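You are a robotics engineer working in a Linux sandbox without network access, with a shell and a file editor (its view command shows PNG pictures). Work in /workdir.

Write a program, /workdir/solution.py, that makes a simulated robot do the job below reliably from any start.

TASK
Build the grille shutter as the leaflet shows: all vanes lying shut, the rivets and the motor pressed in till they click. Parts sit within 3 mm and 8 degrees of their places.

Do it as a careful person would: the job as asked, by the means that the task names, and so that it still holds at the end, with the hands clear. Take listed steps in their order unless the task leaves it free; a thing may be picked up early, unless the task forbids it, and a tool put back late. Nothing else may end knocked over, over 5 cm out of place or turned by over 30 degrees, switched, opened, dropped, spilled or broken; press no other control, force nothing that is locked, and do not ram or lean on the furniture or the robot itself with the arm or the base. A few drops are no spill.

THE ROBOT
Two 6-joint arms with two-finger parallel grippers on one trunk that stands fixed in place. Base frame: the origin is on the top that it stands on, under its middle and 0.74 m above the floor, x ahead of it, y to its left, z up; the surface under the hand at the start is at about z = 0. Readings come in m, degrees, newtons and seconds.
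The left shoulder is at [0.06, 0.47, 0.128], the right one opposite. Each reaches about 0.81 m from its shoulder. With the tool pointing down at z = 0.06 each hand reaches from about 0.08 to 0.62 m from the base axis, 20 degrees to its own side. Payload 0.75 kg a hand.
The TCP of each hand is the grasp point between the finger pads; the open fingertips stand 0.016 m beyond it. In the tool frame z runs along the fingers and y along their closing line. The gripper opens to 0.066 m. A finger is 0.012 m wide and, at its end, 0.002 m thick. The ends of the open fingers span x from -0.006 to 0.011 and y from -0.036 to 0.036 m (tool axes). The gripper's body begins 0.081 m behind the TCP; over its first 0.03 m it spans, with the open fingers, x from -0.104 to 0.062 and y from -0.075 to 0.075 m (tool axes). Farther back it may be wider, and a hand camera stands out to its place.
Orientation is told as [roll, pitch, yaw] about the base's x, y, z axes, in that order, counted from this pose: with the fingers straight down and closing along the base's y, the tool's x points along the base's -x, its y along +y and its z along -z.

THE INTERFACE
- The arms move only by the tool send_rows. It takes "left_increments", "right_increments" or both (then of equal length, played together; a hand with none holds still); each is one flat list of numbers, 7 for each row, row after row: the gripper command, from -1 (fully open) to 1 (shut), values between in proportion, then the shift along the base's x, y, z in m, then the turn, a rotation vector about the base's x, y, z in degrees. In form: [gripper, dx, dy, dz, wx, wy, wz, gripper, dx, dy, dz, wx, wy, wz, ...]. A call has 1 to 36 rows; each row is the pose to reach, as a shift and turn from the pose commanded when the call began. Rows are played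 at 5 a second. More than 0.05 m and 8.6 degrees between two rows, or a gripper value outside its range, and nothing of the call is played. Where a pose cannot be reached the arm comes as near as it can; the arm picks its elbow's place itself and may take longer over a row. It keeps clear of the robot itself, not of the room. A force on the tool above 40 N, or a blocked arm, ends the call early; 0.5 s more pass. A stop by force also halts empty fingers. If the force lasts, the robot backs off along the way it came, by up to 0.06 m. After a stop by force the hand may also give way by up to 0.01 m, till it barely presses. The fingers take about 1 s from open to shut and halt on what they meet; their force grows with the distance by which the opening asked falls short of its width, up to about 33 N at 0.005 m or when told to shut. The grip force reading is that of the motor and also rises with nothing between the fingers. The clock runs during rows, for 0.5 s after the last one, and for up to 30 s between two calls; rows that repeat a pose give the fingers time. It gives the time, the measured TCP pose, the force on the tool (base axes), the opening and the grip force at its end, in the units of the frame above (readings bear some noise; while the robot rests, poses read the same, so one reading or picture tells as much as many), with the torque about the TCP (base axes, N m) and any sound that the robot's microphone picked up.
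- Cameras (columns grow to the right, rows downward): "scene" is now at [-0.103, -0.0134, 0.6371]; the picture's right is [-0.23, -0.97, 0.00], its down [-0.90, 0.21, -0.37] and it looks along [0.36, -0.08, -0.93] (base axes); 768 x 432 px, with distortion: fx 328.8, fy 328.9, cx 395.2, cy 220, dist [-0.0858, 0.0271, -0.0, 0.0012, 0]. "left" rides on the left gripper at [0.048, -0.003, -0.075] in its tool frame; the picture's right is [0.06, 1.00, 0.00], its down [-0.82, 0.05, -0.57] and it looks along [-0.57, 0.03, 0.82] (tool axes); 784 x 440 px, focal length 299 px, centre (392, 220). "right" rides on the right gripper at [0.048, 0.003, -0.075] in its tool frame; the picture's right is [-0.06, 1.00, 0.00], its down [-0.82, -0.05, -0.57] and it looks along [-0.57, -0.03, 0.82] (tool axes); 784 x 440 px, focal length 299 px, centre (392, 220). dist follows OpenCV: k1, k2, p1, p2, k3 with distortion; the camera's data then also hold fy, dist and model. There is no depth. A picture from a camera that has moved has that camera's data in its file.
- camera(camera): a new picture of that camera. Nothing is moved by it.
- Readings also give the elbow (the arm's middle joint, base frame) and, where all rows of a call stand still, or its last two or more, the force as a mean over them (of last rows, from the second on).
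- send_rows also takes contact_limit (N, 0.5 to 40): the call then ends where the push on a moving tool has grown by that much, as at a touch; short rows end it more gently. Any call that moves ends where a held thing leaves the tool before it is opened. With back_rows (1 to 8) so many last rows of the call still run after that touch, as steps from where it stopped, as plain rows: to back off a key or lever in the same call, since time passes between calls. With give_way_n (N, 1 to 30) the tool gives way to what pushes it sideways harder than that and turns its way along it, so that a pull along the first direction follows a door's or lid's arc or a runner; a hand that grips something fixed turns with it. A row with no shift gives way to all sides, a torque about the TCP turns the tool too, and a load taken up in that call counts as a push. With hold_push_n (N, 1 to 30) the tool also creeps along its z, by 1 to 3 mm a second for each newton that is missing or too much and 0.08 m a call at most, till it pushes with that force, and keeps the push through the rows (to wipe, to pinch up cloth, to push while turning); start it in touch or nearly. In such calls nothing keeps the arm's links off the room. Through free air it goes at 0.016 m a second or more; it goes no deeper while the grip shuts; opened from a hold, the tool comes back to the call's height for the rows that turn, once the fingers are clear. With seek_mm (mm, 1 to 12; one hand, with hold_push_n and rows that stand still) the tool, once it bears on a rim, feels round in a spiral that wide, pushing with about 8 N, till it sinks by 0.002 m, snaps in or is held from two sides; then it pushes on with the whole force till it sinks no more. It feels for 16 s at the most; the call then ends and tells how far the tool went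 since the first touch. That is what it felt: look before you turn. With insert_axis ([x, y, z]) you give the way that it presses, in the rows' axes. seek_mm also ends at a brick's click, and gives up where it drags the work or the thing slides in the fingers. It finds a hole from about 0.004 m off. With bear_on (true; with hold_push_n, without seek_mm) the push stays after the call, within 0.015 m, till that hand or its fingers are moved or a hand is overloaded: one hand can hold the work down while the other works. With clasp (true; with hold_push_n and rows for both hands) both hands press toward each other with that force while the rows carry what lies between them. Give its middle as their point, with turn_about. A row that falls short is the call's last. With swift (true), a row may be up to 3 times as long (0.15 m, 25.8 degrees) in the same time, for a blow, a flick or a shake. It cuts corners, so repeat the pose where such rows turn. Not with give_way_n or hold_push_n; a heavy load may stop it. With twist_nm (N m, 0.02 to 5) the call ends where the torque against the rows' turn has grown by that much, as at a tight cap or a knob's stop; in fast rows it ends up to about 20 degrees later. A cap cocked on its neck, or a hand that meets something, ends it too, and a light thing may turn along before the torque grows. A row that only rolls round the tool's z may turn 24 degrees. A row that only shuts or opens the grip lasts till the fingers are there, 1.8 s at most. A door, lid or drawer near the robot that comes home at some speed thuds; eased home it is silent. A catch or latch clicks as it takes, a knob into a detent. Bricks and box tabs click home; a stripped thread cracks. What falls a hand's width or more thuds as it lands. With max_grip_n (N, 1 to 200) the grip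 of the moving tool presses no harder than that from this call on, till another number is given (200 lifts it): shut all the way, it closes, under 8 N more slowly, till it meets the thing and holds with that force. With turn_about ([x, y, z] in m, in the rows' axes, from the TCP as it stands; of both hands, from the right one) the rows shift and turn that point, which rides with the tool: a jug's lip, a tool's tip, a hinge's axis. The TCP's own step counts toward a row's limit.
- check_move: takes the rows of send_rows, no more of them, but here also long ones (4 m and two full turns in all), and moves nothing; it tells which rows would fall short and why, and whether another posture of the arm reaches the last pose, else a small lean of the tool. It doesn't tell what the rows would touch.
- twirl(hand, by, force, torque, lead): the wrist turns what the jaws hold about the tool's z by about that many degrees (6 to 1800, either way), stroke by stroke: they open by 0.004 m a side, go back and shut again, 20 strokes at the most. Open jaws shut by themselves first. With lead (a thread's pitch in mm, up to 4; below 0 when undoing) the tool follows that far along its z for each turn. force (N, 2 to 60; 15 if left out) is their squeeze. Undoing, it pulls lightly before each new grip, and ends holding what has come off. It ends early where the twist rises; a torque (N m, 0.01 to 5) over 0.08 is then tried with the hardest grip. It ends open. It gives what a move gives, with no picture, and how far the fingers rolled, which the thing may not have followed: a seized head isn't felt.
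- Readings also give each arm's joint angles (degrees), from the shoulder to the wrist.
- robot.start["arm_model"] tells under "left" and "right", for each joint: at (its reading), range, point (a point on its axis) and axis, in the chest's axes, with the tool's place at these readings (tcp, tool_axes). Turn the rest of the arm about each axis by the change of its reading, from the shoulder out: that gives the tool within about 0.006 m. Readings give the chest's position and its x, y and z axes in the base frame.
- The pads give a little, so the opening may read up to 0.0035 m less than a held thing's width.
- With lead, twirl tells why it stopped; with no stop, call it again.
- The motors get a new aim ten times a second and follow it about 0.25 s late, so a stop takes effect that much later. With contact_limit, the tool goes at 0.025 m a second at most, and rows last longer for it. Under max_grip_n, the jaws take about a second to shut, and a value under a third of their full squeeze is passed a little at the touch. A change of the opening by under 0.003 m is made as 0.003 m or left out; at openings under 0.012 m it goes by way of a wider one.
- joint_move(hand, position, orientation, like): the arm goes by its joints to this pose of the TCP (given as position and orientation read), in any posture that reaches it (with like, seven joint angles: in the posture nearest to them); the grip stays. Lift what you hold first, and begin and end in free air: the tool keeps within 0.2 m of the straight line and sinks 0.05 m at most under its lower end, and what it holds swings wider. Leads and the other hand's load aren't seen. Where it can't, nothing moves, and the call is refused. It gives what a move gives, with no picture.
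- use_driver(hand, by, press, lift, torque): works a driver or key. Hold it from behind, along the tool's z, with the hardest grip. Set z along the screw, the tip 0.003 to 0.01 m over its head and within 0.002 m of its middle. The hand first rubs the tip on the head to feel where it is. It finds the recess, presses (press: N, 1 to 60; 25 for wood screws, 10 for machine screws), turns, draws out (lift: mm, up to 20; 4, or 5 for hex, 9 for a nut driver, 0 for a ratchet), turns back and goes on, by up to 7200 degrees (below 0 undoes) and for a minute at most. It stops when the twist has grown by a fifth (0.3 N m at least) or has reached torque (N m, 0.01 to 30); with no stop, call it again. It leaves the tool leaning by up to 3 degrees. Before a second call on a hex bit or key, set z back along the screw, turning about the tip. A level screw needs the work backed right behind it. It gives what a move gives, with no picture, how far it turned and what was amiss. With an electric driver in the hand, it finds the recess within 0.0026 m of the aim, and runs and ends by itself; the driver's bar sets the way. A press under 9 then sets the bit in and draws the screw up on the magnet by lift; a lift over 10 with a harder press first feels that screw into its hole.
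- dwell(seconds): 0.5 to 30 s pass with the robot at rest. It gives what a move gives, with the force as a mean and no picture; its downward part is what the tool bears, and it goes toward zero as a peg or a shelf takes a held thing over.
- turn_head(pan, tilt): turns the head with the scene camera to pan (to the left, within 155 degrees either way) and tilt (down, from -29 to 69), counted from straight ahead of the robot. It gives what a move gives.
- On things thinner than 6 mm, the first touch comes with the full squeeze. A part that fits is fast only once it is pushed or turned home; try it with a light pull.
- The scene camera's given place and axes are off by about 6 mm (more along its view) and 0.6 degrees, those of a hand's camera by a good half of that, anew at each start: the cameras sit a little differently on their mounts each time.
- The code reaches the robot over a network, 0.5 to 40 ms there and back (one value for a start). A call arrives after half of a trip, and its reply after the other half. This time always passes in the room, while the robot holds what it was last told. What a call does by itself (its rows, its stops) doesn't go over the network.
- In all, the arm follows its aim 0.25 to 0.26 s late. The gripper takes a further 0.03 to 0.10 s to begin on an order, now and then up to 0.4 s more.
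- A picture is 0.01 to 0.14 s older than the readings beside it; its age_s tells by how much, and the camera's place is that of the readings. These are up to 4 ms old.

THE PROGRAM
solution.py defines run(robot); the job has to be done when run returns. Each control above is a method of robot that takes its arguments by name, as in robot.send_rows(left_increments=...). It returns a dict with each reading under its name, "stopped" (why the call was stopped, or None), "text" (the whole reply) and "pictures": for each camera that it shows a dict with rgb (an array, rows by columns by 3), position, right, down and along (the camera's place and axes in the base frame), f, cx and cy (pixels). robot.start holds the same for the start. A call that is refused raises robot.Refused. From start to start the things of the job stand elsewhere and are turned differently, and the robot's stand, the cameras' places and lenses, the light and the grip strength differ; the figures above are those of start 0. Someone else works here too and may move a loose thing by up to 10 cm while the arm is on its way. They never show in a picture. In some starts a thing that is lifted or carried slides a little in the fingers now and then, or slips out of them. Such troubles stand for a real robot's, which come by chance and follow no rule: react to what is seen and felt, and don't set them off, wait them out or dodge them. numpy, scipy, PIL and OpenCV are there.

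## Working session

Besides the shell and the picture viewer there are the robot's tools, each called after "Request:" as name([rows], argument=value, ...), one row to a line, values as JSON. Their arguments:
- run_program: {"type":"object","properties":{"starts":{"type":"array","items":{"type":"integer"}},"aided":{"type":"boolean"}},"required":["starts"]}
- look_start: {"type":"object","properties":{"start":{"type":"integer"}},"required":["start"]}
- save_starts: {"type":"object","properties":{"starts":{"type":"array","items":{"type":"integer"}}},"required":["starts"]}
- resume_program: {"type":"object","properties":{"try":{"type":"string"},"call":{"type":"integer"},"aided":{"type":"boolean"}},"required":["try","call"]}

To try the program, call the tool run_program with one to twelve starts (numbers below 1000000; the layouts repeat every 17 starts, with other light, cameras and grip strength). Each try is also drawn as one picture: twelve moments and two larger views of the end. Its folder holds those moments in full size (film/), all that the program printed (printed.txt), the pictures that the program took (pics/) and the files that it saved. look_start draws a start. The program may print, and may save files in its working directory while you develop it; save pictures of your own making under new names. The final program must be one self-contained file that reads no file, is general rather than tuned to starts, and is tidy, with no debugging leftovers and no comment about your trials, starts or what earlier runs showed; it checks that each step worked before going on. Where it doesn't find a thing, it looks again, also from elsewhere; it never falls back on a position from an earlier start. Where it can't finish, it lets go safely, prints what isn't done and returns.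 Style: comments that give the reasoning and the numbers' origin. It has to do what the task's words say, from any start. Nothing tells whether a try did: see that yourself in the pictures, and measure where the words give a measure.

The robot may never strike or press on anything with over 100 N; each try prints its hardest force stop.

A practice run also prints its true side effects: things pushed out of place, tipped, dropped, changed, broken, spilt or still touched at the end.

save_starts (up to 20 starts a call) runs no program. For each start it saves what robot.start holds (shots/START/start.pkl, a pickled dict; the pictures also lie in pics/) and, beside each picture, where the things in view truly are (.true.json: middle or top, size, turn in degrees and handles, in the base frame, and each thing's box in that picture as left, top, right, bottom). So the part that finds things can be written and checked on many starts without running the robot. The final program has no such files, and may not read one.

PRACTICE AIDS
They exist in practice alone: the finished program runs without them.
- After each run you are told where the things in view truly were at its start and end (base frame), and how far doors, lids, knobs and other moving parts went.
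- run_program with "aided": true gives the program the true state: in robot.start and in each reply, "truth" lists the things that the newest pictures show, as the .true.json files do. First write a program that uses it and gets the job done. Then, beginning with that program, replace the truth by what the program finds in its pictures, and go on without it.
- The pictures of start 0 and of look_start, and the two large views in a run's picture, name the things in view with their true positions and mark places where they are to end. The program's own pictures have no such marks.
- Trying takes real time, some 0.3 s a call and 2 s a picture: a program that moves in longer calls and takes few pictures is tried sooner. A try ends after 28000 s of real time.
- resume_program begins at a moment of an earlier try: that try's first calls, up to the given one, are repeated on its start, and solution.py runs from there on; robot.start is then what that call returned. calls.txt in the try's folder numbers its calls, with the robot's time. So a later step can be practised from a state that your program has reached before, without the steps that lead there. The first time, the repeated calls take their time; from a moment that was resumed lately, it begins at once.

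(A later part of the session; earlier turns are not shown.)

```bash
cd /workdir; cat src/a_geo.py src/b_vision.py
```

```text
"""Builds the grille shutter in the leaflet's order: drive vane, three vanes, two keeper bars,
two rivets, motor.

The fits leave about a millimetre of play, but the arms read their poses several millimetres
and degrees wrong. So the scene camera only says roughly where things lie. Each arm first
learns its own errors from views of the frame; then every part is measured with the hand's
camera before it is gripped, in the fingers, over its seat and once more after it is let go.

Poses are 4 x 4 matrices in metres. Shapes are written in millimetres.
"""
import itertools
from dataclasses import dataclass
from functools import lru_cache

import cv2
import numpy as np
from scipy.ndimage import grey_closing, grey_opening
from scipy.optimize import least_squares
from scipy.spatial import ConvexHull
from scipy.spatial.transform import Rotation

MM = 0.001
DEG = np.pi / 180
MM_DEG = np.repeat([MM, DEG], 3)


class Setback(Exception):
    """A step did not work out. It may be tried again after a fresh look."""


# ---------------------------------------------------------------------------------- poses

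def pose(position=(0, 0, 0), rotation=np.eye(3)):
    T = np.eye(4)
    T[:3, :3], T[:3, 3] = rotation, position
    return T


def motion(d):
    """Pose from a shift (m) and a rotation vector (rad)."""
    return pose(d[:3], cv2.Rodrigues(np.array(d[3:], float))[0])


def shift(x=0, y=0, z=0):
    """A shift in millimetres."""
    return pose(np.array([x, y, z]) * MM)


def turn(x=0, y=0, z=0):
    """A turn by a rotation vector in degrees."""
    return motion(np.array([0, 0, 0, x, y, z]) * DEG)


def inverse(T):
    return pose(-T[:3, :3].T @ T[:3, 3], T[:3, :3].T)


def apply(T, points):
    return points @ T[:3, :3].T + T[:3, 3]


def rotvec(R):
    return Rotation.from_matrix(R).as_rotvec()


def offset(A, B):
    """Where B lies as seen from A: three millimetres and three degrees."""
    D = inverse(A) @ B
    return np.r_[D[:3, 3], rotvec(D[:3, :3])] / MM_DEG


def difference(A, B):
    """The shift (m) and turn (rad) from A to B, along the base's axes."""
    return np.r_[B[:3, 3] - A[:3, 3], rotvec(B[:3, :3] @ A[:3, :3].T)]


def heading(T):
    """Direction of a pose's x axis over the table, in degrees."""
    return np.arctan2(T[1, 0], T[0, 0]) / DEG


def norm(v):
    return np.linalg.norm(v, axis=-1)


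# --------------------------------------------------------------------------------- shapes

# Colours as ranges of log brightness, log red/green and log blue/yellow, each counted from the
# table top's value. That takes out a camera's exposure and colour cast.
COLOURS = {
    "table": ((-0.6, 0.15), (-0.02, 0.03), (-0.04, 0.03)),
    "black": ((-9.0, -0.8), (-0.12, 0.10), (-0.15, 0.25)),
    "hole": ((-9.0, -0.3), (-0.12, 0.10), (-0.15, 0.25)),
    "grey": ((-0.7, -0.05), (-0.11, -0.02), (0.12, 0.25)),
    "white": ((0.05, 0.7), (-0.10, 0.0), (0.09, 0.27)),
    "yellow": ((-1.3, 0.2), (-0.02, 0.30), (-3.0, -0.35)),
    "green": ((-1.4, 0.2), (-0.35, -0.09), (-1.2, -0.2)),
    "red": ((-1.6, 0.05), (0.4, 2.0), (-0.8, 0.35)),
    "blue": ((-1.5, 0.0), (-0.7, -0.2), (0.45, 1.3)),
}
COLOUR_NAMES = list(COLOURS)
COLOUR_NOISE = np.array([0.12, 0.04, 0.035], np.float32)
TABLE = COLOUR_NAMES.index("table")


def box(x0, x1, y0, y1, z0, z1):
    return np.array(list(itertools.product((x0, x1), (y0, y1), (z0, z1))), float)


def lathe(x, y, rings, sides=24):
    """Corners of an upright round piece; rings are (height, radius)."""
    a = np.arange(sides) * 2 * np.pi / sides
    return np.vstack([np.c_[x + r * np.cos(a), y + r * np.sin(a), np.full(sides, z)]
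                      for z, r in rings])


class Solid:
    """A thing made of convex pieces, each given as (colour, corners)."""

    def __init__(self, name, pieces, spacing=2):
        self.name = name
        self.colours = [COLOUR_NAMES.index(colour) for colour, _ in pieces]
        self.pieces = [corners * MM for _, corners in pieces]
        self.corners = np.vstack(self.pieces)
        self.middle = (self.corners.min(0) + self.corners.max(0)) / 2
        self.area = ConvexHull(self.corners[:, :2]).volume
        self.balls = [(v.mean(0), norm(v - v.mean(0)).max()) for v in self.pieces]
        # Points well inside it, to tell whether it would be stuck in something else.
        self.core = np.vstack([c + k * (v[::len(v) // 8] - c) for v, (c, _) in
                               zip(self.pieces, self.balls) for k in (0.2, 0.5, 0.8)])
        self.planes = []
        samples = []
        for v in self.pieces:
            hull = ConvexHull(v)
            faces = hull.equations
            self.planes.append(faces[np.unique(faces.round(5) + 0.0, True, axis=0)[1]])
            for f, k in np.argwhere(hull.neighbors > np.arange(len(faces))[:, None]):
                normals = faces[[f, hull.neighbors[f, k]], :3]
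                if normals[0] @ normals[1] < 0.9999:
                    a, b = v[np.delete(hull.simplices[f], k)]
                    n = max(1, round(norm(b - a) / (spacing * MM)))
                    samples += [(a + (b - a) * (i + 0.5) / n, (b - a) / norm(b - a), *normals)
                                for i in range(n)]
        self.samples = np.array(samples)

    def heights(self, T):
        """Its lowest and highest point at a pose, in mm."""
        z = apply(T, self.corners)[:, 2] / MM
        return z.min(), z.max()

    def edges(self, eye):
        """Points on outlines and sharp creases that face the eye, and the edges' directions."""
        point, along, n1, n2 = self.samples.transpose(1, 0, 2)
        front1, front2 = ((eye - point) * n1).sum(1) > 0, ((eye - point) * n2).sum(1) > 0
        keep = (front1 != front2) | (front1 & ((n1 * n2).sum(1) < 0.8))
        return point[keep], along[keep]


def intrusion(points, bodies):
    """How many mm the deepest of the points lies in one of the (solid, pose)s."""
    return -min((apply(inverse(T), points) @ planes[:, :3].T + planes[:, 3]).max(1).min()
                for solid, T in bodies for planes in solid.planes) / MM


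def cast(camera, rays, bodies):
    """Depth, surface normal and colour of what rays from a camera meet among (solid, pose)s."""
    depth = np.full(len(rays), np.inf)
    normal = np.tile([0.0, 0.0, 1.0], (len(rays), 1))
    colour = np.full(len(rays), TABLE)
    length2 = (rays * rays).sum(1)
    for solid, T in bodies:
        local = inverse(T) @ camera
        eye, D = local[:3, 3], rays @ local[:3, :3].T
        for planes, (centre, radius), paint in zip(solid.planes, solid.balls, solid.colours):
            c = centre - eye
            j = np.flatnonzero(c @ c - (D @ c) ** 2 / length2 < radius ** 2)
            if not len(j):
                continue
            slope = D[j] @ planes[:, :3].T + 1e-15
            t = -(planes[:, :3] @ eye + planes[:, 3]) / slope
            entries = np.where(slope < 0, t, -np.inf)
            entry, leave = entries.max(1), np.where(slope < 0, np.inf, t).min(1)
            hit = (entry > 0) & (entry < leave) & (entry < depth[j])
            depth[j[hit]], colour[j[hit]] = entry[hit], paint
            normal[j[hit]] = planes[entries[hit].argmax(1), :3] @ T[:3, :3].T
    return depth, normal, colour


# All sizes below were measured on the parts with the hand cameras. The frame's x runs along
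# its rails, away from the motor's end, and its y toward the motor's tray.
PITCH = 44
NOTCHES = [-81 + PITCH * k for k in range(4)]
RAIL_Y, RAIL_TOP, NOTCH_FLOOR, PIN_TOP = 62, 19.6, 9.8, 28.5
RIVET_X, END_BAR_X = -15, 96
TRAY_Y, TRAY_FLOOR, TRAY_TOP = 88.1, 4.2, 10.2
BAR_TOP, STEM, HOLDER_TOP = 12, 20, 26


def frame_pieces():
    inner, outer, end, hole = 53.9, 70, 102.8, 3.8
    pieces = [box(s * 89.3, s * end, -inner, inner, 0, RAIL_TOP) for s in (-1, 1)]
    for s in (-1, 1):
        y0, y1 = s * inner, s * outer
        pieces.append(box(-end, end, y0, y1, 0, NOTCH_FLOOR))
        # The rail's upper half is cut by the notches, whose mouths flare, and the rivet's hole.
        cuts = sorted([(-end, -end), (end, end)]
                      + [(RIVET_X + d * hole,) * 2 for d in (-1, 1)]
                      + [(x + d * 4, x + d * 5.3) for x in NOTCHES for d in (-1, 1)])
        for (x0, top0), (x1, top1) in zip(cuts[::2], cuts[1::2]):
            pieces.append(np.vstack([box(x0, x1, y0, y1, NOTCH_FLOOR, RAIL_TOP - 2),
                                     box(top0, top1, y0, y1, RAIL_TOP, RAIL_TOP)]))
        pieces += [box(RIVET_X - hole, RIVET_X + hole, y, s * (RAIL_Y + d * hole),
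                       NOTCH_FLOOR, RAIL_TOP) for y, d in ((y0, -1), (y1, 1))]
        # Ledges on which the shut blades rest, and the pins for the keeper bar.
        pieces += [box(x + 22.2, x + 35.8, s * 45.1, y0, 0, NOTCH_FLOOR) for x in NOTCHES]
        pieces += [lathe(RIVET_X + d * PITCH, s * RAIL_Y,
                         [(RAIL_TOP, 2.85), (25.6, 2.85), (PIN_TOP, 1.5)], 12) for d in (-1, 1)]
    pieces += [box(-106.8, -55.2, outer, 109.2, 0, TRAY_FLOOR),
               box(-106.8, -103.8, outer, 109.2, TRAY_FLOOR, TRAY_TOP),
               box(-58.2, -55.2, outer, 109.2, TRAY_FLOOR, TRAY_TOP),
               box(-103.8, -58.2, 106.2, 109.2, TRAY_FLOOR, TRAY_TOP)]
    return [("black", corners) for corners in pieces]


def vane_pieces(colour, front):
    """Rib, blade and the two stubs, of which the front one is longer on the drive vane."""
    stubs = [lathe(0, 3.5, [(a, 3.5), (b, 3.5)])[:, [0, 2, 1]]
             for a, b in ((-69, -53), (53, front))]
    rib, blade = box(-6, 6, -53, 53, 1.2, 18), box(6, 36, -53, 53, 1.2, 4)
    return [(colour, corners) for corners in (rib, blade, *stubs)]


FRAME = Solid("frame", frame_pieces(), 3)
DRIVE = Solid("drive vane", vane_pieces("yellow", 83))
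VANE = Solid("vane", vane_pieces("grey", 69))
BAR = Solid("keeper bar", [("white", box(-80, 80, -8, 8, 0, BAR_TOP))]
            + [("hole", lathe(x, 0, [(-0.02, r), (BAR_TOP + 0.02, r)]))
               for x, r in ((-PITCH, 3.55), (0, 4.2), (PITCH, 3.55))])
RIVET = Solid("rivet", [("red", lathe(0, 0, [(0, 8), (9.5, 8), (12, 6.7)])),
                        ("red", lathe(0, 0, [(-STEM, 1.8), (4 - STEM, 3.5), (0, 3.5)]))], 1)
MOTOR = Solid("motor", [
    ("green", np.vstack([box(-22, 22, -15.5, 15.5, 15.5, 34.5), box(-20.5, 20.5, -17, 17, 15.5, 34.5),
                         box(-20.5, 20.5, -15.5, 15.5, 14, 36)])),
    ("green", box(-22, -4.5, -17, 17, 1.8, 14)),
    ("green", box(4.5, 22, -17, 17, 1.8, 14)),
    ("black", box(-4.5, 4.5, 0, 16, 1.8, 14)),
    ("black", box(-8.8, 8.8, 17, 28.7, 18.5, 29.3)),
    ("white", box(-17, 17, -10, 10, 35, 36.02))], 1.5)
# As much of the holder as lies round one rivet, in the rivet's axes.
SOCKET = Solid("holder", [("blue", box(-20, 20, -20, 20, -HOLDER_TOP, 0))])

FINGERTIP, PAD_X = 16.3, 3.2  # where the middle of the fingers' ends lies in the tool's axes


def finger_pieces(opening):
    """The two wedges of the fingers, then their two knuckles, in the tool's axes."""
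    wedge = np.vstack([box(-1.5, 8.25, 0, 2.4, FINGERTIP, FINGERTIP),
                       box(-34.45, 26.95, 9.1, 40.9, -75, -75)])
    knuckle = lathe(20, -54, [(7, 11.5), (26, 11.5)], 12)[:, [0, 2, 1]]
    return [("black", (corners + (0, opening / 2, 0)) * (1, side, 1))
            for corners in (wedge, knuckle) for side in (-1, 1)]


OPEN_FINGERS = Solid("fingers", finger_pieces(66)[:2], 1)
# Points along the edges of the gripper's body, of its camera and of the wrist behind them.
HAND_BODY = Solid("hand", [("black", corners) for corners in (
    box(-104, 62, -75, 75, -111, -81), box(50, 66, -24, 24, -81, -62),
    box(-45, 45, -45, 45, -245, -111))], 15).samples[:, 0]
FINGER_EDGES = Solid("fingers", finger_pieces(2)[:2], 4).samples[:, 0]


def finger_points(opening, length):
    """Points along the edges of the fingers' last millimetres."""
    points = FINGER_EDGES[FINGER_EDGES[:, 2] > (FINGERTIP - length) * MM]
    return points + np.sign(points) * (0, (opening / 2 - 1) * MM, 0)


# --------------------------------------------------------------------------------- seeing

def camera_pose(picture):
    axes = np.c_[picture["right"], picture["down"], picture["along"]]
    return pose(picture["position"], Rotation.from_matrix(axes).as_matrix())


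class Colours:
    """Tells how well each pixel of a picture matches the colours of the job."""

    def __init__(self, rgb, table_hue=None, shade=0.0):
        self.shade = np.float32([shade, 0, 0])
        r, g, b = cv2.split(np.log(cv2.GaussianBlur(rgb.astype(np.float32), (0, 0), 0.8) + 8))
        values = np.dstack([(r + g + b) / 3, r - g, b - (r + g) / 2])
        # The table is the commonest hue in the brighter part of the picture.
        bright = values[::3, ::3].reshape(-1, 3)
        bright = bright[bright[:, 0] >= np.median(bright[:, 0])]
        self.hue = table_hue
        if table_hue is None:
            hues = bright[bright[:, 2] <= np.percentile(bright[:, 2], 60), 1:]
            self.hue = max(hues[::len(hues) // 60], key=lambda h: (norm(hues - h) < 0.025).sum())
        miss = norm(bright[:, 1:] - self.hue)
        level = np.percentile(bright[miss <= max(0.04, np.percentile(miss, 1)), 0], 60)
        self.values = values - np.float32([level, *self.hue])
        self.cache = {}

    def distance(self, colour):
        if colour not in self.cache:
            low, high = np.float32(COLOURS[COLOUR_NAMES[colour]]).T
            excess = self.values - self.values.clip(low - self.shade, high)
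            self.cache[colour] = norm(excess / COLOUR_NOISE)
        return self.cache[colour]

    def share(self, colour, *rivals):
        """1 where a pixel has the colour, 0 where it has a rival's, little where it has none."""
        rival = np.minimum(np.min([self.distance(r) for r in rivals], axis=0), 3) + 0.05
        return rival ** 2 / (rival ** 2 + (self.distance(colour) + 0.05) ** 2)

    def contrast(self, a, b):
        """A picture that is higher by about 1 where it has colour a than where it has b."""
        if (a, b) not in self.cache:
            lighter = COLOURS[COLOUR_NAMES[a]][0][1] - COLOURS[COLOUR_NAMES[b]][0][1]
            order = np.sign(lighter) * (abs(lighter) > 0.6)
            self.cache[a, b] = np.float32((self.share(a, b) - self.share(b, a)) / 2
                                          + 0.3 * order * self.values[..., 0])
        return self.cache[a, b]


class View:
    """A picture from a hand's camera, with the arm's posture and the fingers in front of it."""

    def __init__(self, picture, joints, tool, mount, opening, table_hue):
        self.image = cv2.GaussianBlur(picture["rgb"].astype(np.float32), (0, 0), 0.6)
        # The hand's own shadow takes up to half of the light.
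        self.colours = Colours(picture["rgb"], table_hue, shade=0.6)
        self.picture, self.focal = picture, picture["f"]
        self.centre = np.array([picture["cx"], picture["cy"]]) - 0.5
        self.joints, self.tool, self.camera = joints, tool, tool @ mount
        self.hand = Solid("hand", finger_pieces(opening / MM), 100)

    def project(self, points):
        return self.focal * points[..., :2] / np.maximum(points[..., 2:], MM) + self.centre

    def rays(self, pixels):
        return np.c_[(pixels - self.centre) / self.focal, np.ones(len(pixels))]

    def expect(self, pixels, bodies):
        """The colours that these (solid, pose)s and the hand would give the pixels."""
        return cast(self.camera, self.rays(pixels), [*bodies, (self.hand, self.tool)])[2]

    def inside(self, pixels):
        return (abs(pixels - self.centre) < self.centre - 3).all(-1)

    def index(self, pixels):
        rows, columns = self.image.shape[:2]
        return ((pixels[..., 1] + 0.5).clip(0, rows - 1).astype(int),
                (pixels[..., 0] + 0.5).clip(0, columns - 1).astype(int))


class Outline:
    """The edges that a view should show of a solid at a pose, with the colours either side."""

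    def __init__(self, view, solid, T, others):
        self.view = view
        M = inverse(view.camera) @ T
        points, along = solid.edges(inverse(M)[:3, 3])
        keep = view.inside(view.project(apply(M, points)))
        points, along = points[keep], along[keep]
        seen = apply(M, points)
        pixels = view.project(seen)
        tangent = view.project(apply(M, points + 1e-4 * along)) - pixels
        across = tangent[:, ::-1] * (-1, 1) / (norm(tangent)[:, None] + 1e-12)

        # An edge counts if nothing hides it and no second edge blurs into it.
        probes = np.vstack([pixels + k * across for k in (-1.6, -0.1, 0.1, 1.6)])
        bodies = [(solid, T), *others] + [(view.hand, view.tool)] * (solid is not OPEN_FINGERS)
        depth, normal, colour = (a.reshape(4, len(pixels), *a.shape[1:])
                                 for a in cast(view.camera, view.rays(probes), bodies))

        def alike(i, j, cosine):
            return (colour[i] == colour[j]) & ((normal[i] * normal[j]).sum(1) > cosine)

        keep = (alike(0, 1, 0.72) & alike(2, 3, 0.72) & ~alike(1, 2, 0.85)
                & (depth[1:3].min(0) > seen[:, 2] - 1.5 * MM))
        self.points, self.pixels, self.across = points[keep], pixels[keep], across[keep]
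        self.before, self.after = colour[1, keep], colour[2, keep]
        self.contrasting = self.before != self.after

        # Pixels that each edge moves across itself per small motion of the solid.
        seen = seen[keep]
        lever = np.c_[self.across, -(self.across * seen[:, :2]).sum(1) / seen[:, 2]]
        lever = view.focal * lever / seen[:, 2:] @ M[:3, :3]
        self.jacobian = np.c_[lever, np.cross(self.points, lever)]

    def colour_pairs(self):
        for a, b in sorted(set(zip(self.before, self.after))):
            if a != b:
                yield (self.before == a) & (self.after == b), self.view.colours.contrast(a, b)

    def search(self, reach):
        """Finds each edge within reach pixels across it; returns its shift and a weight."""
        steps = np.arange(-reach - 3, reach + 3.1, 0.5)
        lines = self.pixels[:, None] + steps[:, None] * self.across[:, None]
        along = self.across[:, None, ::-1] * (1, -1)

        def sample(image, where):
            return cv2.remap(image, where.astype(np.float32), None, cv2.INTER_CUBIC,
                             borderMode=cv2.BORDER_REPLICATE)

        profile = sum(sample(self.view.image, lines + k * along) for k in (-1, 0, 1)) / 3
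        slope = norm(profile[:, 6:-4] - profile[:, 4:-6]) / np.sqrt(3)
        left, middle, right = slope[:, :-2], slope[:, 1:-1], slope[:, 2:]
        # Creases within one colour are easily mistaken, so they count only at close range.
        belief = np.full(middle.shape, 0.6 if reach < 4 else 0.05)
        for rows, contrast in self.colour_pairs():
            c = sample(contrast, lines[rows])
            belief[rows] = (c[:, :-12] + c[:, 3:-9] - c[:, 9:-3] - c[:, 12:]) / 2
        belief = belief.clip(0.02, 0.6) / 0.6
        score = (((middle > left) & (middle >= right)) * np.sqrt(middle) * belief
                 * self.view.inside(lines[:, 6:-6])
                 * np.exp(-0.5 * (steps[6:-6] / reach) ** 2))
        best = np.arange(len(score)), score.argmax(1)
        bend = np.maximum((2 * middle - left - right)[best], 1e-6)
        found = steps[6:-6][best[1]] + (0.25 * (right - left)[best] / bend).clip(-0.5, 0.5)
        return found, (score[best] > 0) * belief[best] * ((middle[best] - 2) / 8).clip(0, 1)


def rough_fit(view, solid, guess, spread, others):
    """Tries a cloud of poses and draws it in on those with the right colours along the edges."""
    outline = Outline(view, solid, guess, others)
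    chosen = np.flatnonzero(outline.contrasting)
    if len(chosen) < 8:
        return guess
    chosen = chosen[np.linspace(0, len(chosen) - 1, min(len(chosen), 110)).astype(int)]
    layer, layers = np.zeros(len(outline.points), int), []
    for rows, contrast in outline.colour_pairs():
        layer[rows] = len(layers)
        layers.append(contrast)
    layers, layer = np.array(layers), layer[chosen]
    points, across = outline.points[chosen], outline.across[chosen]
    M = inverse(view.camera) @ guess
    random = np.random.default_rng(0)
    best = np.zeros((1, 6))
    for count, scatter, gap in ((2500, 1, 7), (800, 0.35, 6), (600, 0.18, 4), (500, 0.08, 3)):
        cloud = best[random.integers(len(best), size=count)]
        cloud = np.vstack([best, cloud + scatter * random.standard_normal((count, 6))])
        d = cloud * spread
        R = Rotation.from_rotvec(d[:, 3:]).as_matrix()
        pixels = view.project(apply(M, points @ R.transpose(0, 2, 1) + d[:, None, :3]))
        score = sum(-k * layers[(layer, *view.index(pixels + k * gap * across))] for k in (-1, 1))
        best = cloud[np.argsort(0.003 * (cloud ** 2).sum(1) - score.mean(1))[:15]]
    return guess @ motion(best[0] * spread)


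@dataclass
class Fit:
    pose: np.ndarray
    quality: float = 0.0            # share of the expected outline that was found
    support: float = 0.0            # how many of its points were found, less half of the others
    information: np.ndarray = None  # inverse covariance, in the solid's own axes


def fit(view, solid, guess, spread, others=()):
    """Fits a solid's edges to a view. spread: how far off the guess may be (3 mm, 3 degrees)."""
    spread = np.array(spread) * MM_DEG
    if solid is RIVET:
        spread[5] = 1e-4  # its turn about the stem can't be seen
    T = rough_fit(view, solid, guess, spread, others)
    for reach in (9, 6, 4, 3, 2, 2):
        outline = Outline(view, solid, T, others)
        if len(outline.points) < 20 or not outline.contrasting.any():
            return Fit(guess)
        found, trust = outline.search(reach)
        J, pull = outline.jacobian, offset(T, guess) * MM_DEG / spread ** 2
        d = np.zeros(6)
        for k in range(6):
            weight = trust / (1 + ((found - J @ d) * (1 + 0.7 * k) / reach) ** 2)
            information = J.T @ (J * weight[:, None])
            d = np.linalg.solve(information + np.diag(spread ** -2), J.T @ (weight * found) + pull)
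        T = T @ motion(d)
    matched = (abs(found - J @ d) < 1.3) & (trust > 0.15)
    return Fit(T, max(matched[outline.contrasting].mean(), matched.mean()),
               (1.5 * matched - 0.5).sum(), information)


def likeness(view, solid, T, others):
    """How much better a view's colours are explained with the solid there than without it.

    It counts in the solid's outline area as seen from above, so a good match gives about 1.
    """
    corners = view.project(apply(inverse(view.camera) @ T, solid.corners))
    low, high = corners.min(0), corners.max(0)
    pixels = low + np.indices((40, 40)).reshape(2, -1).T / 39 * (high - low)
    pixels = pixels[view.inside(pixels)]
    misfit = np.minimum(3, [view.colours.distance(k)[view.index(pixels)]
                            for k in range(len(COLOURS))])
    without, with_it = (misfit[view.expect(pixels, bodies), np.arange(len(pixels))].sum()
                        for bodies in (others, [(solid, T), *others]))
    scale = view.focal / (view.camera[2, 3] - 20 * MM)
    return (without - with_it) * np.prod(high - low) / (3 * 40 ** 2 * solid.area * scale ** 2)


class Overview:
    """A picture redrawn as a map of the table, true to scale at one height."""

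    CELL = 2 * MM

    def __init__(self, picture, camera, height, middle=(0.13, 0), size=(350, 520), hue=None):
        cells = np.indices(size).reshape(2, -1).T
        self.size, self.corner = size, middle - np.multiply(size, self.CELL / 2)
        self.places = (self.corner + cells * self.CELL).reshape(*size, 2)
        points = np.c_[self.places.reshape(-1, 2), np.full(len(cells), height)]
        seen = apply(inverse(camera), points)
        x, y = seen[:, :2].T / np.maximum(seen[:, 2], MM)
        k1, k2, p1, p2, k3 = picture.get("dist", np.zeros(5))
        r2 = x * x + y * y
        radial = 1 + r2 * (k1 + r2 * (k2 + r2 * k3))
        u = picture["f"] * (x * radial + 2 * p1 * x * y + p2 * (r2 + 2 * x * x))
        v = picture.get("fy", picture["f"]) * (y * radial + 2 * p2 * x * y + p1 * (r2 + 2 * y * y))
        pixels = np.float32(np.c_[u + picture["cx"], v + picture["cy"]] - 0.5)
        self.colours = Colours(cv2.remap(picture["rgb"], pixels.reshape(*size, 2), None,
                                         cv2.INTER_LINEAR), hue)

    def find(self, solid, rest, area=1, crowding=1):
        """Places where the solid may lie in the attitude rest, as (score, pose), best first."""
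        def share(name):
            # Seen from afar under the lamps, the black frame shines as light as a grey vane.
            alike = {name, "hole", "grey" if name == "black" else name}
            return self.colours.share(COLOUR_NAMES.index(name), *(
                k for k, rival in enumerate(COLOUR_NAMES) if rival not in alike))

        shares = {k: share(COLOUR_NAMES[k]) for k in set(solid.colours)}
        cluttered = (shares[solid.colours[0]]
                     + crowding * (self.colours.distance(TABLE) / 2).clip(0, 1)) / 2
        rest = pose(apply(rest, solid.middle) * (-1, -1, 0)) @ rest
        extent = abs(apply(rest, solid.corners)[:, :2]).max(0)
        half = int(norm(extent) / self.CELL) + 7
        angles, scores = np.arange(-180, 180, 7.5), []
        for angle in angles:
            paint = np.zeros((2 * half + 1, 2 * half + 1), np.uint8)
            for corners, colour in zip(solid.pieces, solid.colours):
                cells = apply(turn(z=angle) @ rest, corners)[:, 1::-1] / self.CELL + half
                hull = cv2.convexHull((cells * 8).round().astype(np.int32))
                cv2.fillConvexPoly(paint, hull, colour, shift=3)
            # A thing has its own colours inside and mostly bare table in a ring around it.
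            body = np.float32(paint != TABLE)
            ring = cv2.dilate(body, np.ones((11, 11))) - cv2.dilate(body, np.ones((5, 5)))
            scores.append(sum(cv2.filter2D(shares[k], -1, (paint == k) / body.sum())
                              for k in shares) - cv2.filter2D(cluttered, -1, ring / ring.sum()))
        best, which = np.max(scores, axis=0) * area, np.argmax(scores, axis=0)
        found = []
        while best.max() > 0.15 and len(found) < 6:
            cell = np.unravel_index(best.argmax(), self.size)
            place = pose((*self.places[cell], 0)) @ turn(z=angles[which[cell]])
            found.append((best[cell], place @ rest))
            apart = abs((self.places - place[:2, 3]) @ place[:2, :2])
            best[(apart < 1.7 * extent).all(2)] = 0
        return found


class Bench(Overview):
    """Where the table is bare, and where the leaflet and the bins wall it off."""

    TALLEST = 48 * MM  # no loose thing is higher than the finished shutter
    WALL_SLOPE = 0.7   # the leaflet leans back by 35 degrees

    def __init__(self, picture):
        super().__init__(picture, camera_pose(picture), 0)
        bare = cv2.morphologyEx(np.uint8(self.colours.distance(TABLE) < 1), cv2.MORPH_OPEN,
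                                np.ones((5, 5)))
        self.distances = cv2.distanceTransform(bare, cv2.DIST_L2, 3) * self.CELL
        # The table's two ends for each y; notches no wider than a part (85 cells) are parts.
        x = self.places[..., 0]
        self.wall = grey_closing(np.where(bare, x, -1).max(0), 85, mode="nearest")
        self.edge = grey_opening(np.where(bare, x, 1).min(0), 85)
        self.nearest_wall = self.wall[abs(self.places[0, :, 1]) < 0.3].min()

    def area(self, height):
        """Where things may be sought on a map for this height, short of the leaflet's pictures."""
        x = self.places[..., 0]
        wall = np.minimum(self.wall, self.nearest_wall + 0.07)
        return (x > self.edge) & (x < wall - height) & (norm(self.places) > 30 * MM)

    def cells(self, points):
        cells = np.rint((points[:, :2] - self.corner) / self.CELL).astype(int)
        return tuple(cells.clip(0, np.subtract(self.size, 1)).T)

    def room(self, points):
        """The least width of bare table round these points."""
        return self.distances[self.cells(points)].min(initial=1)

    def clears(self, points):
        """Whether the points keep off the table, the things on it and the wall."""
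        x, _, z = points.T
        return ((x < self.wall[self.cells(points)[1]] + self.WALL_SLOPE * z).all()
                and z.min() > 6 * MM and self.room(points[z < self.TALLEST]) > 0)
```

```bash
cd /workdir; cat src/c_arm.py src/d_parts.py
```

```text
# --------------------------------------------------------------------------------- moving

DOWN = pose(rotation=np.diag([-1.0, 1.0, -1.0]))
TIPS = shift(PAD_X, 0, FINGERTIP)
JOINTS = [0, 1, 3, 4, 5, 6]  # the readings list a seventh joint that these arms do not have
# How far a joint's aim has to lead before friction lets it move, and its N m per radian.
DEAD_BAND = np.array([0.25, 0.62, 0.43, 0.03, 0.08, 0.17]) * DEG
STIFFNESS = np.array([43, 265, 227, 10, 37, 10])
# Shoulder and elbow sag as under so many newtons at the tool; the other joints hardly do.
WEIGHT = np.array([0, 11.2, 11.6, 0, 0, 0])
STRAIGHTEST_ELBOW = 24 * DEG  # the arm is stretched out at a reading of 11 degrees
STRAIGHTEST_WRIST = 15 * DEG  # near 0 the forearm would have to spin round
POST = 28 * MM                # the robot lets the gripper's body no nearer to the head's post
FOOT = 0.125                  # the arm's foot overhangs the table to 0.11 m from its axis
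BERTH = 0.17                  # kept from the post and the arm's foot, for hand and load to turn


def raised(T, millimetres):
    return shift(z=millimetres) @ T


def backed(tool, millimetres):
    return tool @ shift(z=-millimetres)


def between(A, B, t):
    d = difference(A, B) * t
    return pose(A[:3, 3] + d[:3], motion(d)[:3, :3] @ A[:3, :3])


class Arm:
    """One arm with its camera. Its poses are true ones: readings corrected by joint offsets."""

    def __init__(self, robot, side):
        self.robot, self.side = robot, side
        self.sign = 1 if side == "left" else -1
        model, chest = robot.start["arm_model"][side], (0, 0, robot.start["chest position"][2])
        self.home = np.radians(model["at"])[JOINTS]
        self.limits = np.radians(model["range"])[JOINTS]
        self.limits[[2, 4], 0] = STRAIGHTEST_ELBOW, STRAIGHTEST_WRIST
        self.axes = np.array(model["axis"])[JOINTS]
        self.axes /= norm(self.axes)[:, None]
        self.pivots = np.array(model["point"])[JOINTS] + chest
        self.shoulder = self.pivots[1, :2]
        self.home_tool = pose(np.add(model["tcp"], chest),
                              Rotation.from_matrix(np.transpose(model["tool_axes"])).as_matrix())
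        self.mount = inverse(self.home_tool) @ camera_pose(robot.start["pictures"][side])
        self.offsets, self.base = np.zeros(6), np.eye(4)
        self.joints = self.home
        self.slack = np.zeros(6)  # where each joint stands in its dead band, from -1 to 1
        self.aim = self.home + self.lag(self.home)
        self.grip, self.opening = -1.0, robot.start[side + "_grip_width"]
        self.wrist = apply(inverse(self.home_tool), self.pivots[4])
        stretched = self.forward(np.r_[self.home[:2], STRAIGHTEST_ELBOW + 6 * DEG, self.home[3:]])
        self.span = norm(apply(stretched[0], self.wrist) - self.pivots[1])
        self.wall, self.table_hue = np.inf, None
        self.clicks = 0

    def forward(self, joints):
        """The tool's pose and Jacobian at these joint angles."""
        T, axes, pivots = np.eye(4), [], []
        for axis, pivot, angle in zip(self.axes, self.pivots, joints - self.home):
            axes.append(T[:3, :3] @ axis)
            pivots.append(apply(T, pivot))
            R = cv2.Rodrigues(axis * angle)[0]
            T = T @ pose(pivot - R @ pivot, R)
        T = T @ self.home_tool
        return T, np.c_[np.cross(axes, T[:3, 3] - pivots), axes].T

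    def solve(self, target, joints):
        """Joint angles near the given ones that put the tool at the target."""
        for _ in range(40):
            T, J = self.forward(joints)
            step = np.linalg.lstsq(J, difference(T, target), rcond=None)[0]
            joints = joints + step / max(1, abs(step).max() / 0.3)
            if abs(step).max() < 1e-4:
                return joints
        raise Setback(f"a pose is out of the {self.side} arm's reach")

    def joints_for(self, target, near=None):
        """The joint readings at which the tool truly is at the target."""
        joints = self.solve(inverse(self.base) @ target, self.home if near is None else near)
        return (joints - self.offsets + np.pi) % (2 * np.pi) - np.pi

    def bends_to(self, target):
        """Whether the joints' ranges allow the pose, with 4 degrees to spare."""
        try:
            joints = self.joints_for(target)
        except Setback:
            return False
        return ((self.limits - joints[:, None]) * (-1, 1) > 4 * DEG).all()

    def tool_at(self, joints):
        return self.base @ self.forward(joints + self.offsets)[0]

    @property
    def tool(self):
        return self.tool_at(self.joints)

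    def rows(self, aims):
        start = self.forward(self.aim)[0]
        rows = [(self.grip, *difference(start, self.forward(aim)[0]) / np.repeat([1, DEG], 3))
                for aim in aims]
        return {self.side + "_increments": np.ravel(rows).tolist()}

    def play(self, aims):
        """Sends joint aims as rows and reads where the arm got to."""
        for i in range(0, len(aims), 36):
            batch = aims[i:i + 36]
            try:
                reply = self.robot.send_rows(**self.rows(batch))
            except self.robot.Refused as refusal:
                raise Setback(f"the robot refuses a move: {refusal}") from None
            angles = Rotation.from_euler("xyz", reply[self.side + "_orientation"], degrees=True)
            read = pose(reply[self.side + "_position"], angles.as_matrix()) @ DOWN
            self.joints = self.solve(read, np.radians(reply[self.side + "_joint angles"])[JOINTS])
            self.opening, self.aim = reply[self.side + "_grip_width"], batch[-1]
            self.clicks += any(word in str(reply.get("heard")) for word in ("snap", "click"))
            trouble = reply["stopped"] or next((k for k in reply if "out of reach" in k), None)
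            if trouble:
                # The robot has dropped its aim and holds the arm where it is.
                self.aim = self.joints + self.lag(self.joints)
                raise Setback(trouble)

    def path(self, targets, stride):
        """Joint readings along straight lines through the targets, stride mm a row at most."""
        path, here = [self.joints], self.tool
        for target in targets:
            d = difference(here, target) / MM_DEG
            count = int(max(norm(d[:3]) / stride, norm(d[3:]) / 7)) + 1
            for k in range(count):
                joints = self.joints_for(between(here, target, (k + 1) / count), path[-1])
                path.append(joints.clip(self.limits[:, 0], self.limits[:, 1] - DEG))
            here = target
        return path[1:]

    def lag(self, joints):
        """How far the aims have to lead the joints, for the arm's weight and its friction."""
        return WEIGHT * self.forward(joints)[1][2] / STIFFNESS + self.slack * DEAD_BAND

    def surplus(self):
        """The lag beyond that: a small error of the model in free air, a push when touching."""
        return self.aim - self.joints - self.lag(self.joints)

    def follow(self, path, surplus):
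        aims = []
        for last, joints in zip([self.joints] + path, path):
            self.slack = (self.slack + (joints - last) / (0.08 * DEG)).clip(-1, 1)
            aims.append(joints + self.lag(joints) + surplus)
        self.play(aims)

    def move(self, *targets, stride=30):
        self.follow(self.path(targets, stride), 0)

    def rest(self):
        """Waits in free air until the arm has stopped swaying, and learns from where it is."""
        for _ in range(4):
            before = self.tool
            self.play([self.aim])
            if norm(offset(before, self.tool)[:3]) < 0.7:
                break
        self.aim = self.aim - 0.3 * self.surplus()

    def settle(self, target, tolerance):
        """Corrects until the fingertips are within the tolerance (tool axes; mm and degrees).

        The joints stick and jump, so each correction lands a little at random; the demand is
        eased step by step so that the last landing is one of the better ones.
        """
        def error(joints):
            return offset(target @ TIPS, self.tool_at(joints) @ TIPS) / tolerance

        def held_back():
            return norm(self.forward(self.joints)[1][:3] @ self.surplus()) > 12 * MM

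        for k in range(25):
            if held_back():
                self.play([self.aim] * 2)  # it may only be late
            miss, allowed = error(self.joints), 1 + (k / 14) ** 2
            if abs(miss).max() < allowed:
                return
            if held_back():
                break
            # The wrist has the least friction and the shoulder the most, so it is used last.
            J = np.transpose([error(self.joints + 1e-4 * e) - miss for e in np.eye(6)]) / 1e-4
            for used in ((0, 0, 0, 1, 1, 1), (0, 0, 1, 1, 1, 1), (1, 0, 1, 1, 1, 1), 1):
                step = np.linalg.lstsq(J * used, -miss, rcond=None)[0]
                if abs(miss + J @ step).max() < 0.75 * allowed:
                    break
            self.follow([self.joints + 0.7 * step], self.surplus())
        raise Setback(f"the {self.side} hand does not get to its place")

    def lower(self, target):
        """Sinks in short stages, to meet an obstacle with 10 N at most; True if it got there."""
        height = (self.tool[2, 3] - target[2, 3]) / MM
        for stage in np.linspace(height, 0, max(0, int(height / 13.5)) + 2)[1:]:
            for _ in range(2):
                self.follow(self.path([raised(target, stage)], 4), self.surplus())
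                missing = (self.tool[2, 3] - target[2, 3]) / MM - stage
                if not 1.2 < missing < 5:
                    break
            if missing > 3:
                return False
        return True

    def lift(self, millimetres):
        """Takes any push off and raises the hand."""
        self.move(self.drawn_in(raised(self.tool, millimetres)), stride=8)

    def press(self):
        """Pushes down ever harder until something clicks or the fingers slip off.

        Each joint's aim leads by just the torque that the push needs of it, so the soft arm
        pushes straight. Push fits take up to 24 N, and the robot stops itself at 40 N.
        """
        start, per_newton = self.aim, -self.forward(self.joints)[1][2] / STIFFNESS
        clicks, floor = self.clicks, self.tool[2, 3] - 8 * MM
        for force in (6, 12, 17, 22, 27, 32):
            self.play([start + per_newton * (force - k) for k in (3, 1.5, 0)])
            if self.clicks > clicks or self.tool[2, 3] < floor:
                break
        eased = self.aim - self.surplus()
        self.play([(self.aim + eased) / 2, eased])

    def drawn_in(self, T):
        """The pose, moved level toward the shoulder as far as the arm's length demands."""
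        wrist = apply(T, self.wrist) - apply(self.base, self.pivots[1])
        excess = 1 - np.sqrt(max(0, self.span ** 2 - wrist[2] ** 2)) / norm(wrist[:2])
        return pose(-max(0, excess) * wrist * (1, 1, 0)) @ T

    def kept_off(self, T):
        """The pose, moved level till it is clear of the wall, the post and the arm's own foot."""
        place = T[:3, 3].copy()
        place[0] -= max(0, (apply(T, HAND_BODY) @ (1, 0, -Bench.WALL_SLOPE)).max() - self.wall)
        for centre in (np.zeros(2), self.shoulder):
            away = place[:2] - centre
            place[:2] = centre + away * max(1, BERTH / norm(away))
        return self.drawn_in(pose(place, T[:3, :3]))

    def route(self, target, height):
        """Waypoints up to a height, round what stands in the way, and to the target."""
        start, end = (self.drawn_in(raised(T, max(0, height - T[2, 3] / MM)))
                      for T in (self.tool, target))
        d = difference(start, end) / MM_DEG
        if norm(d[:2]) < 50 and norm(d[3:]) < 20:
            return [start, end, target]
        first, last = self.joints_for(start, self.joints), self.joints_for(end)
        way = []
        for t in np.linspace(0, 1, 5):
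            # Turning as the joints would keeps the wrist within its range.
            rotation = self.tool_at(first + t * (last - first))[:3, :3]
            place = between(self.kept_off(start), self.kept_off(end), t)[:3, 3]
            way.append(self.kept_off(pose(place, rotation)))
        return [start, *way, end, target]

    def travel(self, target, height=100):
        self.move(*self.route(target, height))
        self.rest()

    def spans(self, T):
        """A quick test that the arm is long enough, and that the hand keeps off the post."""
        if not np.array_equal(self.drawn_in(T), T):
            return False
        if norm(apply(T, HAND_BODY)[:, :2]).min() > POST + 25 * MM:
            return True
        try:
            # The robot keeps clear of itself by its own readings.
            return norm(apply(self.forward(self.joints_for(T))[0], HAND_BODY)[:, :2]).min() > POST
        except Setback:
            return False

    def reaches(self, target):
        """Asks the robot if the arm gets there clear of itself, with 6 mm to spare."""
        toward = min((centre - target[:2, 3] for centre in (0, self.shoulder)), key=norm)
        beyond = pose((*6 * MM * toward / norm(toward), 0)) @ target
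        if not self.bends_to(target):
            return False
        try:
            aims = [self.joints_for(T) for T in (*self.route(target, 100), self.drawn_in(beyond))]
            return "fall short" not in self.robot.check_move(**self.rows(aims))["text"]
        except (Setback, self.robot.Refused):
            return False

    def park(self):
        """Beside the work, out of the other arm's way and the scene camera's."""
        place = pose((0.26, 0.36 * self.sign, 0.2)) @ DOWN
        if norm(difference(self.tool, place)[:3]) > 0.04:
            self.travel(place, 120)

    def set_opening(self, millimetres):
        """Takes effect with the next move."""
        self.grip = 1 - millimetres / 33

    def fingers(self, millimetres):
        self.set_opening(millimetres)
        self.play([self.aim] * 3)

    def picture(self):
        return self.robot.camera(camera=self.side)["pictures"][self.side]

    def look(self):
        return View(self.picture(), self.joints, self.tool, self.mount, self.opening, self.table_hue)

    def sighting(self, point, yaw, inward, forward, distance):
        """A pose that shows a point above the fingertips, leaning toward shoulder and front."""
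        T = turn(x=-self.sign * inward) @ turn(y=forward) @ turn(z=-self.sign * yaw) @ DOWN
        return pose(point - apply(T @ self.mount @ turn(x=18), np.array([0, 0, distance]))) @ T

    def calibrate(self, sightings, frame, mount):
        """Finds the joint offsets at which all (view, fit)s show one frame.

        Returns the frame's pose, and by how many mm the worst view disagrees with it.
        """
        seen = [(view.joints, inverse(view.camera) @ found.pose,
                 # No view is trusted to better than 0.3 mm and 0.1 degrees.
                 np.linalg.cholesky(np.linalg.inv(
                     np.linalg.inv(found.information + np.eye(6))
                     + np.diag(np.repeat([0.3, 0.1], 3) * MM_DEG) ** 2)).T)
                for view, found in sightings]

        def unpack(x):
            """x counts in the errors to be expected of joints, mount and scene camera."""
            return (x[:6] * 2.5 * DEG, TIPS @ turn(*0.2 * x[6:9]) @ inverse(TIPS) @ mount,
                    frame @ shift(*6 * x[9:11]) @ turn(z=4 * x[11]))

        def residuals(x):
            offsets, camera, place = unpack(x)
            return np.concatenate([x] + [
                weight @ (offset(place, self.forward(joints + offsets)[0] @ camera @ M) * MM_DEG)
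                for joints, M, weight in seen])

        self.offsets, self.mount, place = unpack(
            least_squares(residuals, np.zeros(12), loss="soft_l1", f_scale=2).x)
        return place, max(norm(offset(place, self.tool_at(joints) @ self.mount @ M)[:3])
                          for joints, M, _ in seen)



# ------------------------------------------------------------------- the parts and their grips

@dataclass(eq=False)
class Grip:
    tool: np.ndarray  # the tool's pose on the thing
    width: float      # mm between the pads


def pinches(points, width, depth, yaws, leans=(0, 22, -22), rolls=(0,)):
    """Grips whose fingertips reach past a point of a thing by depth, the plainest first.

    At no yaw the fingers close along the thing's x and the camera is on its -y side. A lean
    turns the tool about the closing line, a roll tilts that line.
    """
    return [Grip(shift(*point) @ turn(z=yaw) @ turn(y=roll) @ turn(z=90) @ DOWN @ turn(y=-lean)
                 @ shift(z=depth) @ inverse(TIPS), width)
            for roll, lean, yaw, point in itertools.product(rolls, leans, yaws, points)]


def lying(solid, *attitudes, air=0):
    """The solid's poses in these attitudes, with its lowest point on the table or just over it."""
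    return [raised(T, air - solid.heights(T)[0]) for T in attitudes]


@dataclass(eq=False)
class Kind:
    """How one sort of thing is handled."""
    solid: Solid
    grips: list
    rests: list = ()     # how it may lie: as laid out, then as it may have fallen
    landings: list = ()  # how it may be let go on the table so that it ends upright
    entry: float = 0     # mm above its seat at which it first meets the work
    catch: float = 0     # mm above its seat at which it waits to be pressed
    symmetry: int = 1    # in how many turns about its own z it counts as the same

    def twins(self, T):
        return [T @ turn(z=360 * k / self.symmetry) for k in range(self.symmetry)]


@dataclass(eq=False)
class Part:
    name: str
    kind: Kind
    side: str         # the arm on whose side it is laid out
    seat: np.ndarray  # its pose in the frame


UPRIGHT = np.eye(4)
ALL_ROUND = sorted(np.arange(180, -180, -22.5), key=abs)
# A fallen part is taken with the hand leaning one way, and put down with it leaning the other.
# There is room for some 40 to 55 degrees either way, so these leans come in finer steps.
LEANS = ALL_ROUND + [a + b for a in (45, -45, 135, -135) for b in (7, -7, 14, -14)]


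def vane_kind(solid, rib_z):
    """A vane is taken by its rib, or by its blade or a stub if it has fallen over.

    Its weight brings it upright from a tilt of up to 57 degrees backward or 81 forward.
    """
    grips = pinches([(0, y, rib_z) for y in (-16, 16, -42, 42)], 12, 3, (0, 180))
    grips += pinches([(28, 0, 2.6)], 2.8, 4, (0, 180), [0], (90, -90))
    for depth, (y, yaw) in itertools.product((8, 4.5), ((63, 0), (-63, 180))):
        grips += pinches([(0, y, 3.5)], 7, depth, [yaw], [0], ALL_ROUND)
    return Kind(solid, grips,
                lying(solid, UPRIGHT, turn(y=-90), turn(y=155)),
                lying(solid, UPRIGHT) + lying(solid, turn(y=-40), turn(y=66), air=3),
                RAIL_TOP - NOTCH_FLOOR)


# The drive vane is taken higher up its rib, so that the fingers clear the frame's end bar.
DRIVES, VANES = vane_kind(DRIVE, 15), vane_kind(VANE, 12)
# The fingers go between the vanes' ribs. A bar on edge falls flat once tilted by 37 degrees;
# it is held by its upper third for that, or it would tip back over the lower finger.
BAR_POINTS = [(x, 0, 6) for x in (5, -44, 44, -68, 68)]
BARS = Kind(BAR,
            pinches(BAR_POINTS, 16, 3, [90]) + pinches(BAR_POINTS, 12, -3, [90], rolls=(90, -90)),
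            lying(BAR, UPRIGHT, turn(x=90)),
            lying(BAR, UPRIGHT) + lying(BAR, turn(x=41), air=1),
            PIN_TOP - RAIL_TOP, symmetry=2)
RIVETS = Kind(RIVET,
              pinches([(0, 0, 6.5)], 16, 4, [0]) + pinches([(0, 0, 5)], 16, 1.5, [0], LEANS)
              + pinches([(0, 0, -10)], 7, 3, [0], ALL_ROUND),
              [shift(z=HOLDER_TOP)] + lying(RIVET, turn(x=90), turn(x=180), UPRIGHT),
              [], STEM, 1.5, 24)
MOTORS = Kind(MOTOR,
              pinches([(0, 0, 22)], 44, 4, (0, 180), LEANS)
              + pinches(itertools.product((-16, 16), [0], (11, 28)), 34, 3, (90, -90), LEANS),
              lying(MOTOR, UPRIGHT, turn(x=90), turn(y=90), turn(y=-90), turn(x=180), turn(x=-60)),
              lying(MOTOR, UPRIGHT) + lying(MOTOR, turn(x=20), turn(y=20), turn(y=-20), air=2),
              13, 1.5)
# The frame is slid by its end bar, of which the last vane's blade leaves only the top free.
FRAMES = Kind(FRAME, pinches([(END_BAR_X, y, z) for z in (11, 18) for y in (0, 30, -30)],
                             13.5, 3, (0, 180)))

PARTS = [
    Part("the drive vane", DRIVES, "left", shift(NOTCHES[0], 0, NOTCH_FLOOR)),
    *(Part(f"grey vane {k}", VANES, "left", shift(NOTCHES[k], 0, NOTCH_FLOOR)) for k in (1, 2, 3)),
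    *(Part(f"the {which} {kind.solid.name}", kind, "right", shift(RIVET_X, y, z))
      for kind, z in ((BARS, RAIL_TOP), (RIVETS, RAIL_TOP + BAR_TOP))
      for which, y in (("near", -RAIL_Y), ("far", RAIL_Y))),
    Part("the motor", MOTORS, "right", shift(NOTCHES[0], TRAY_Y, TRAY_FLOOR)),
]


@lru_cache
def shutter(*parts):
    """The frame with these parts in it, as one solid."""
    return Solid("shutter", frame_pieces() + [
        (COLOUR_NAMES[colour], apply(part.seat, corners) / MM) for part in parts
        for colour, corners in zip(part.kind.solid.colours, part.kind.solid.pieces)])
```

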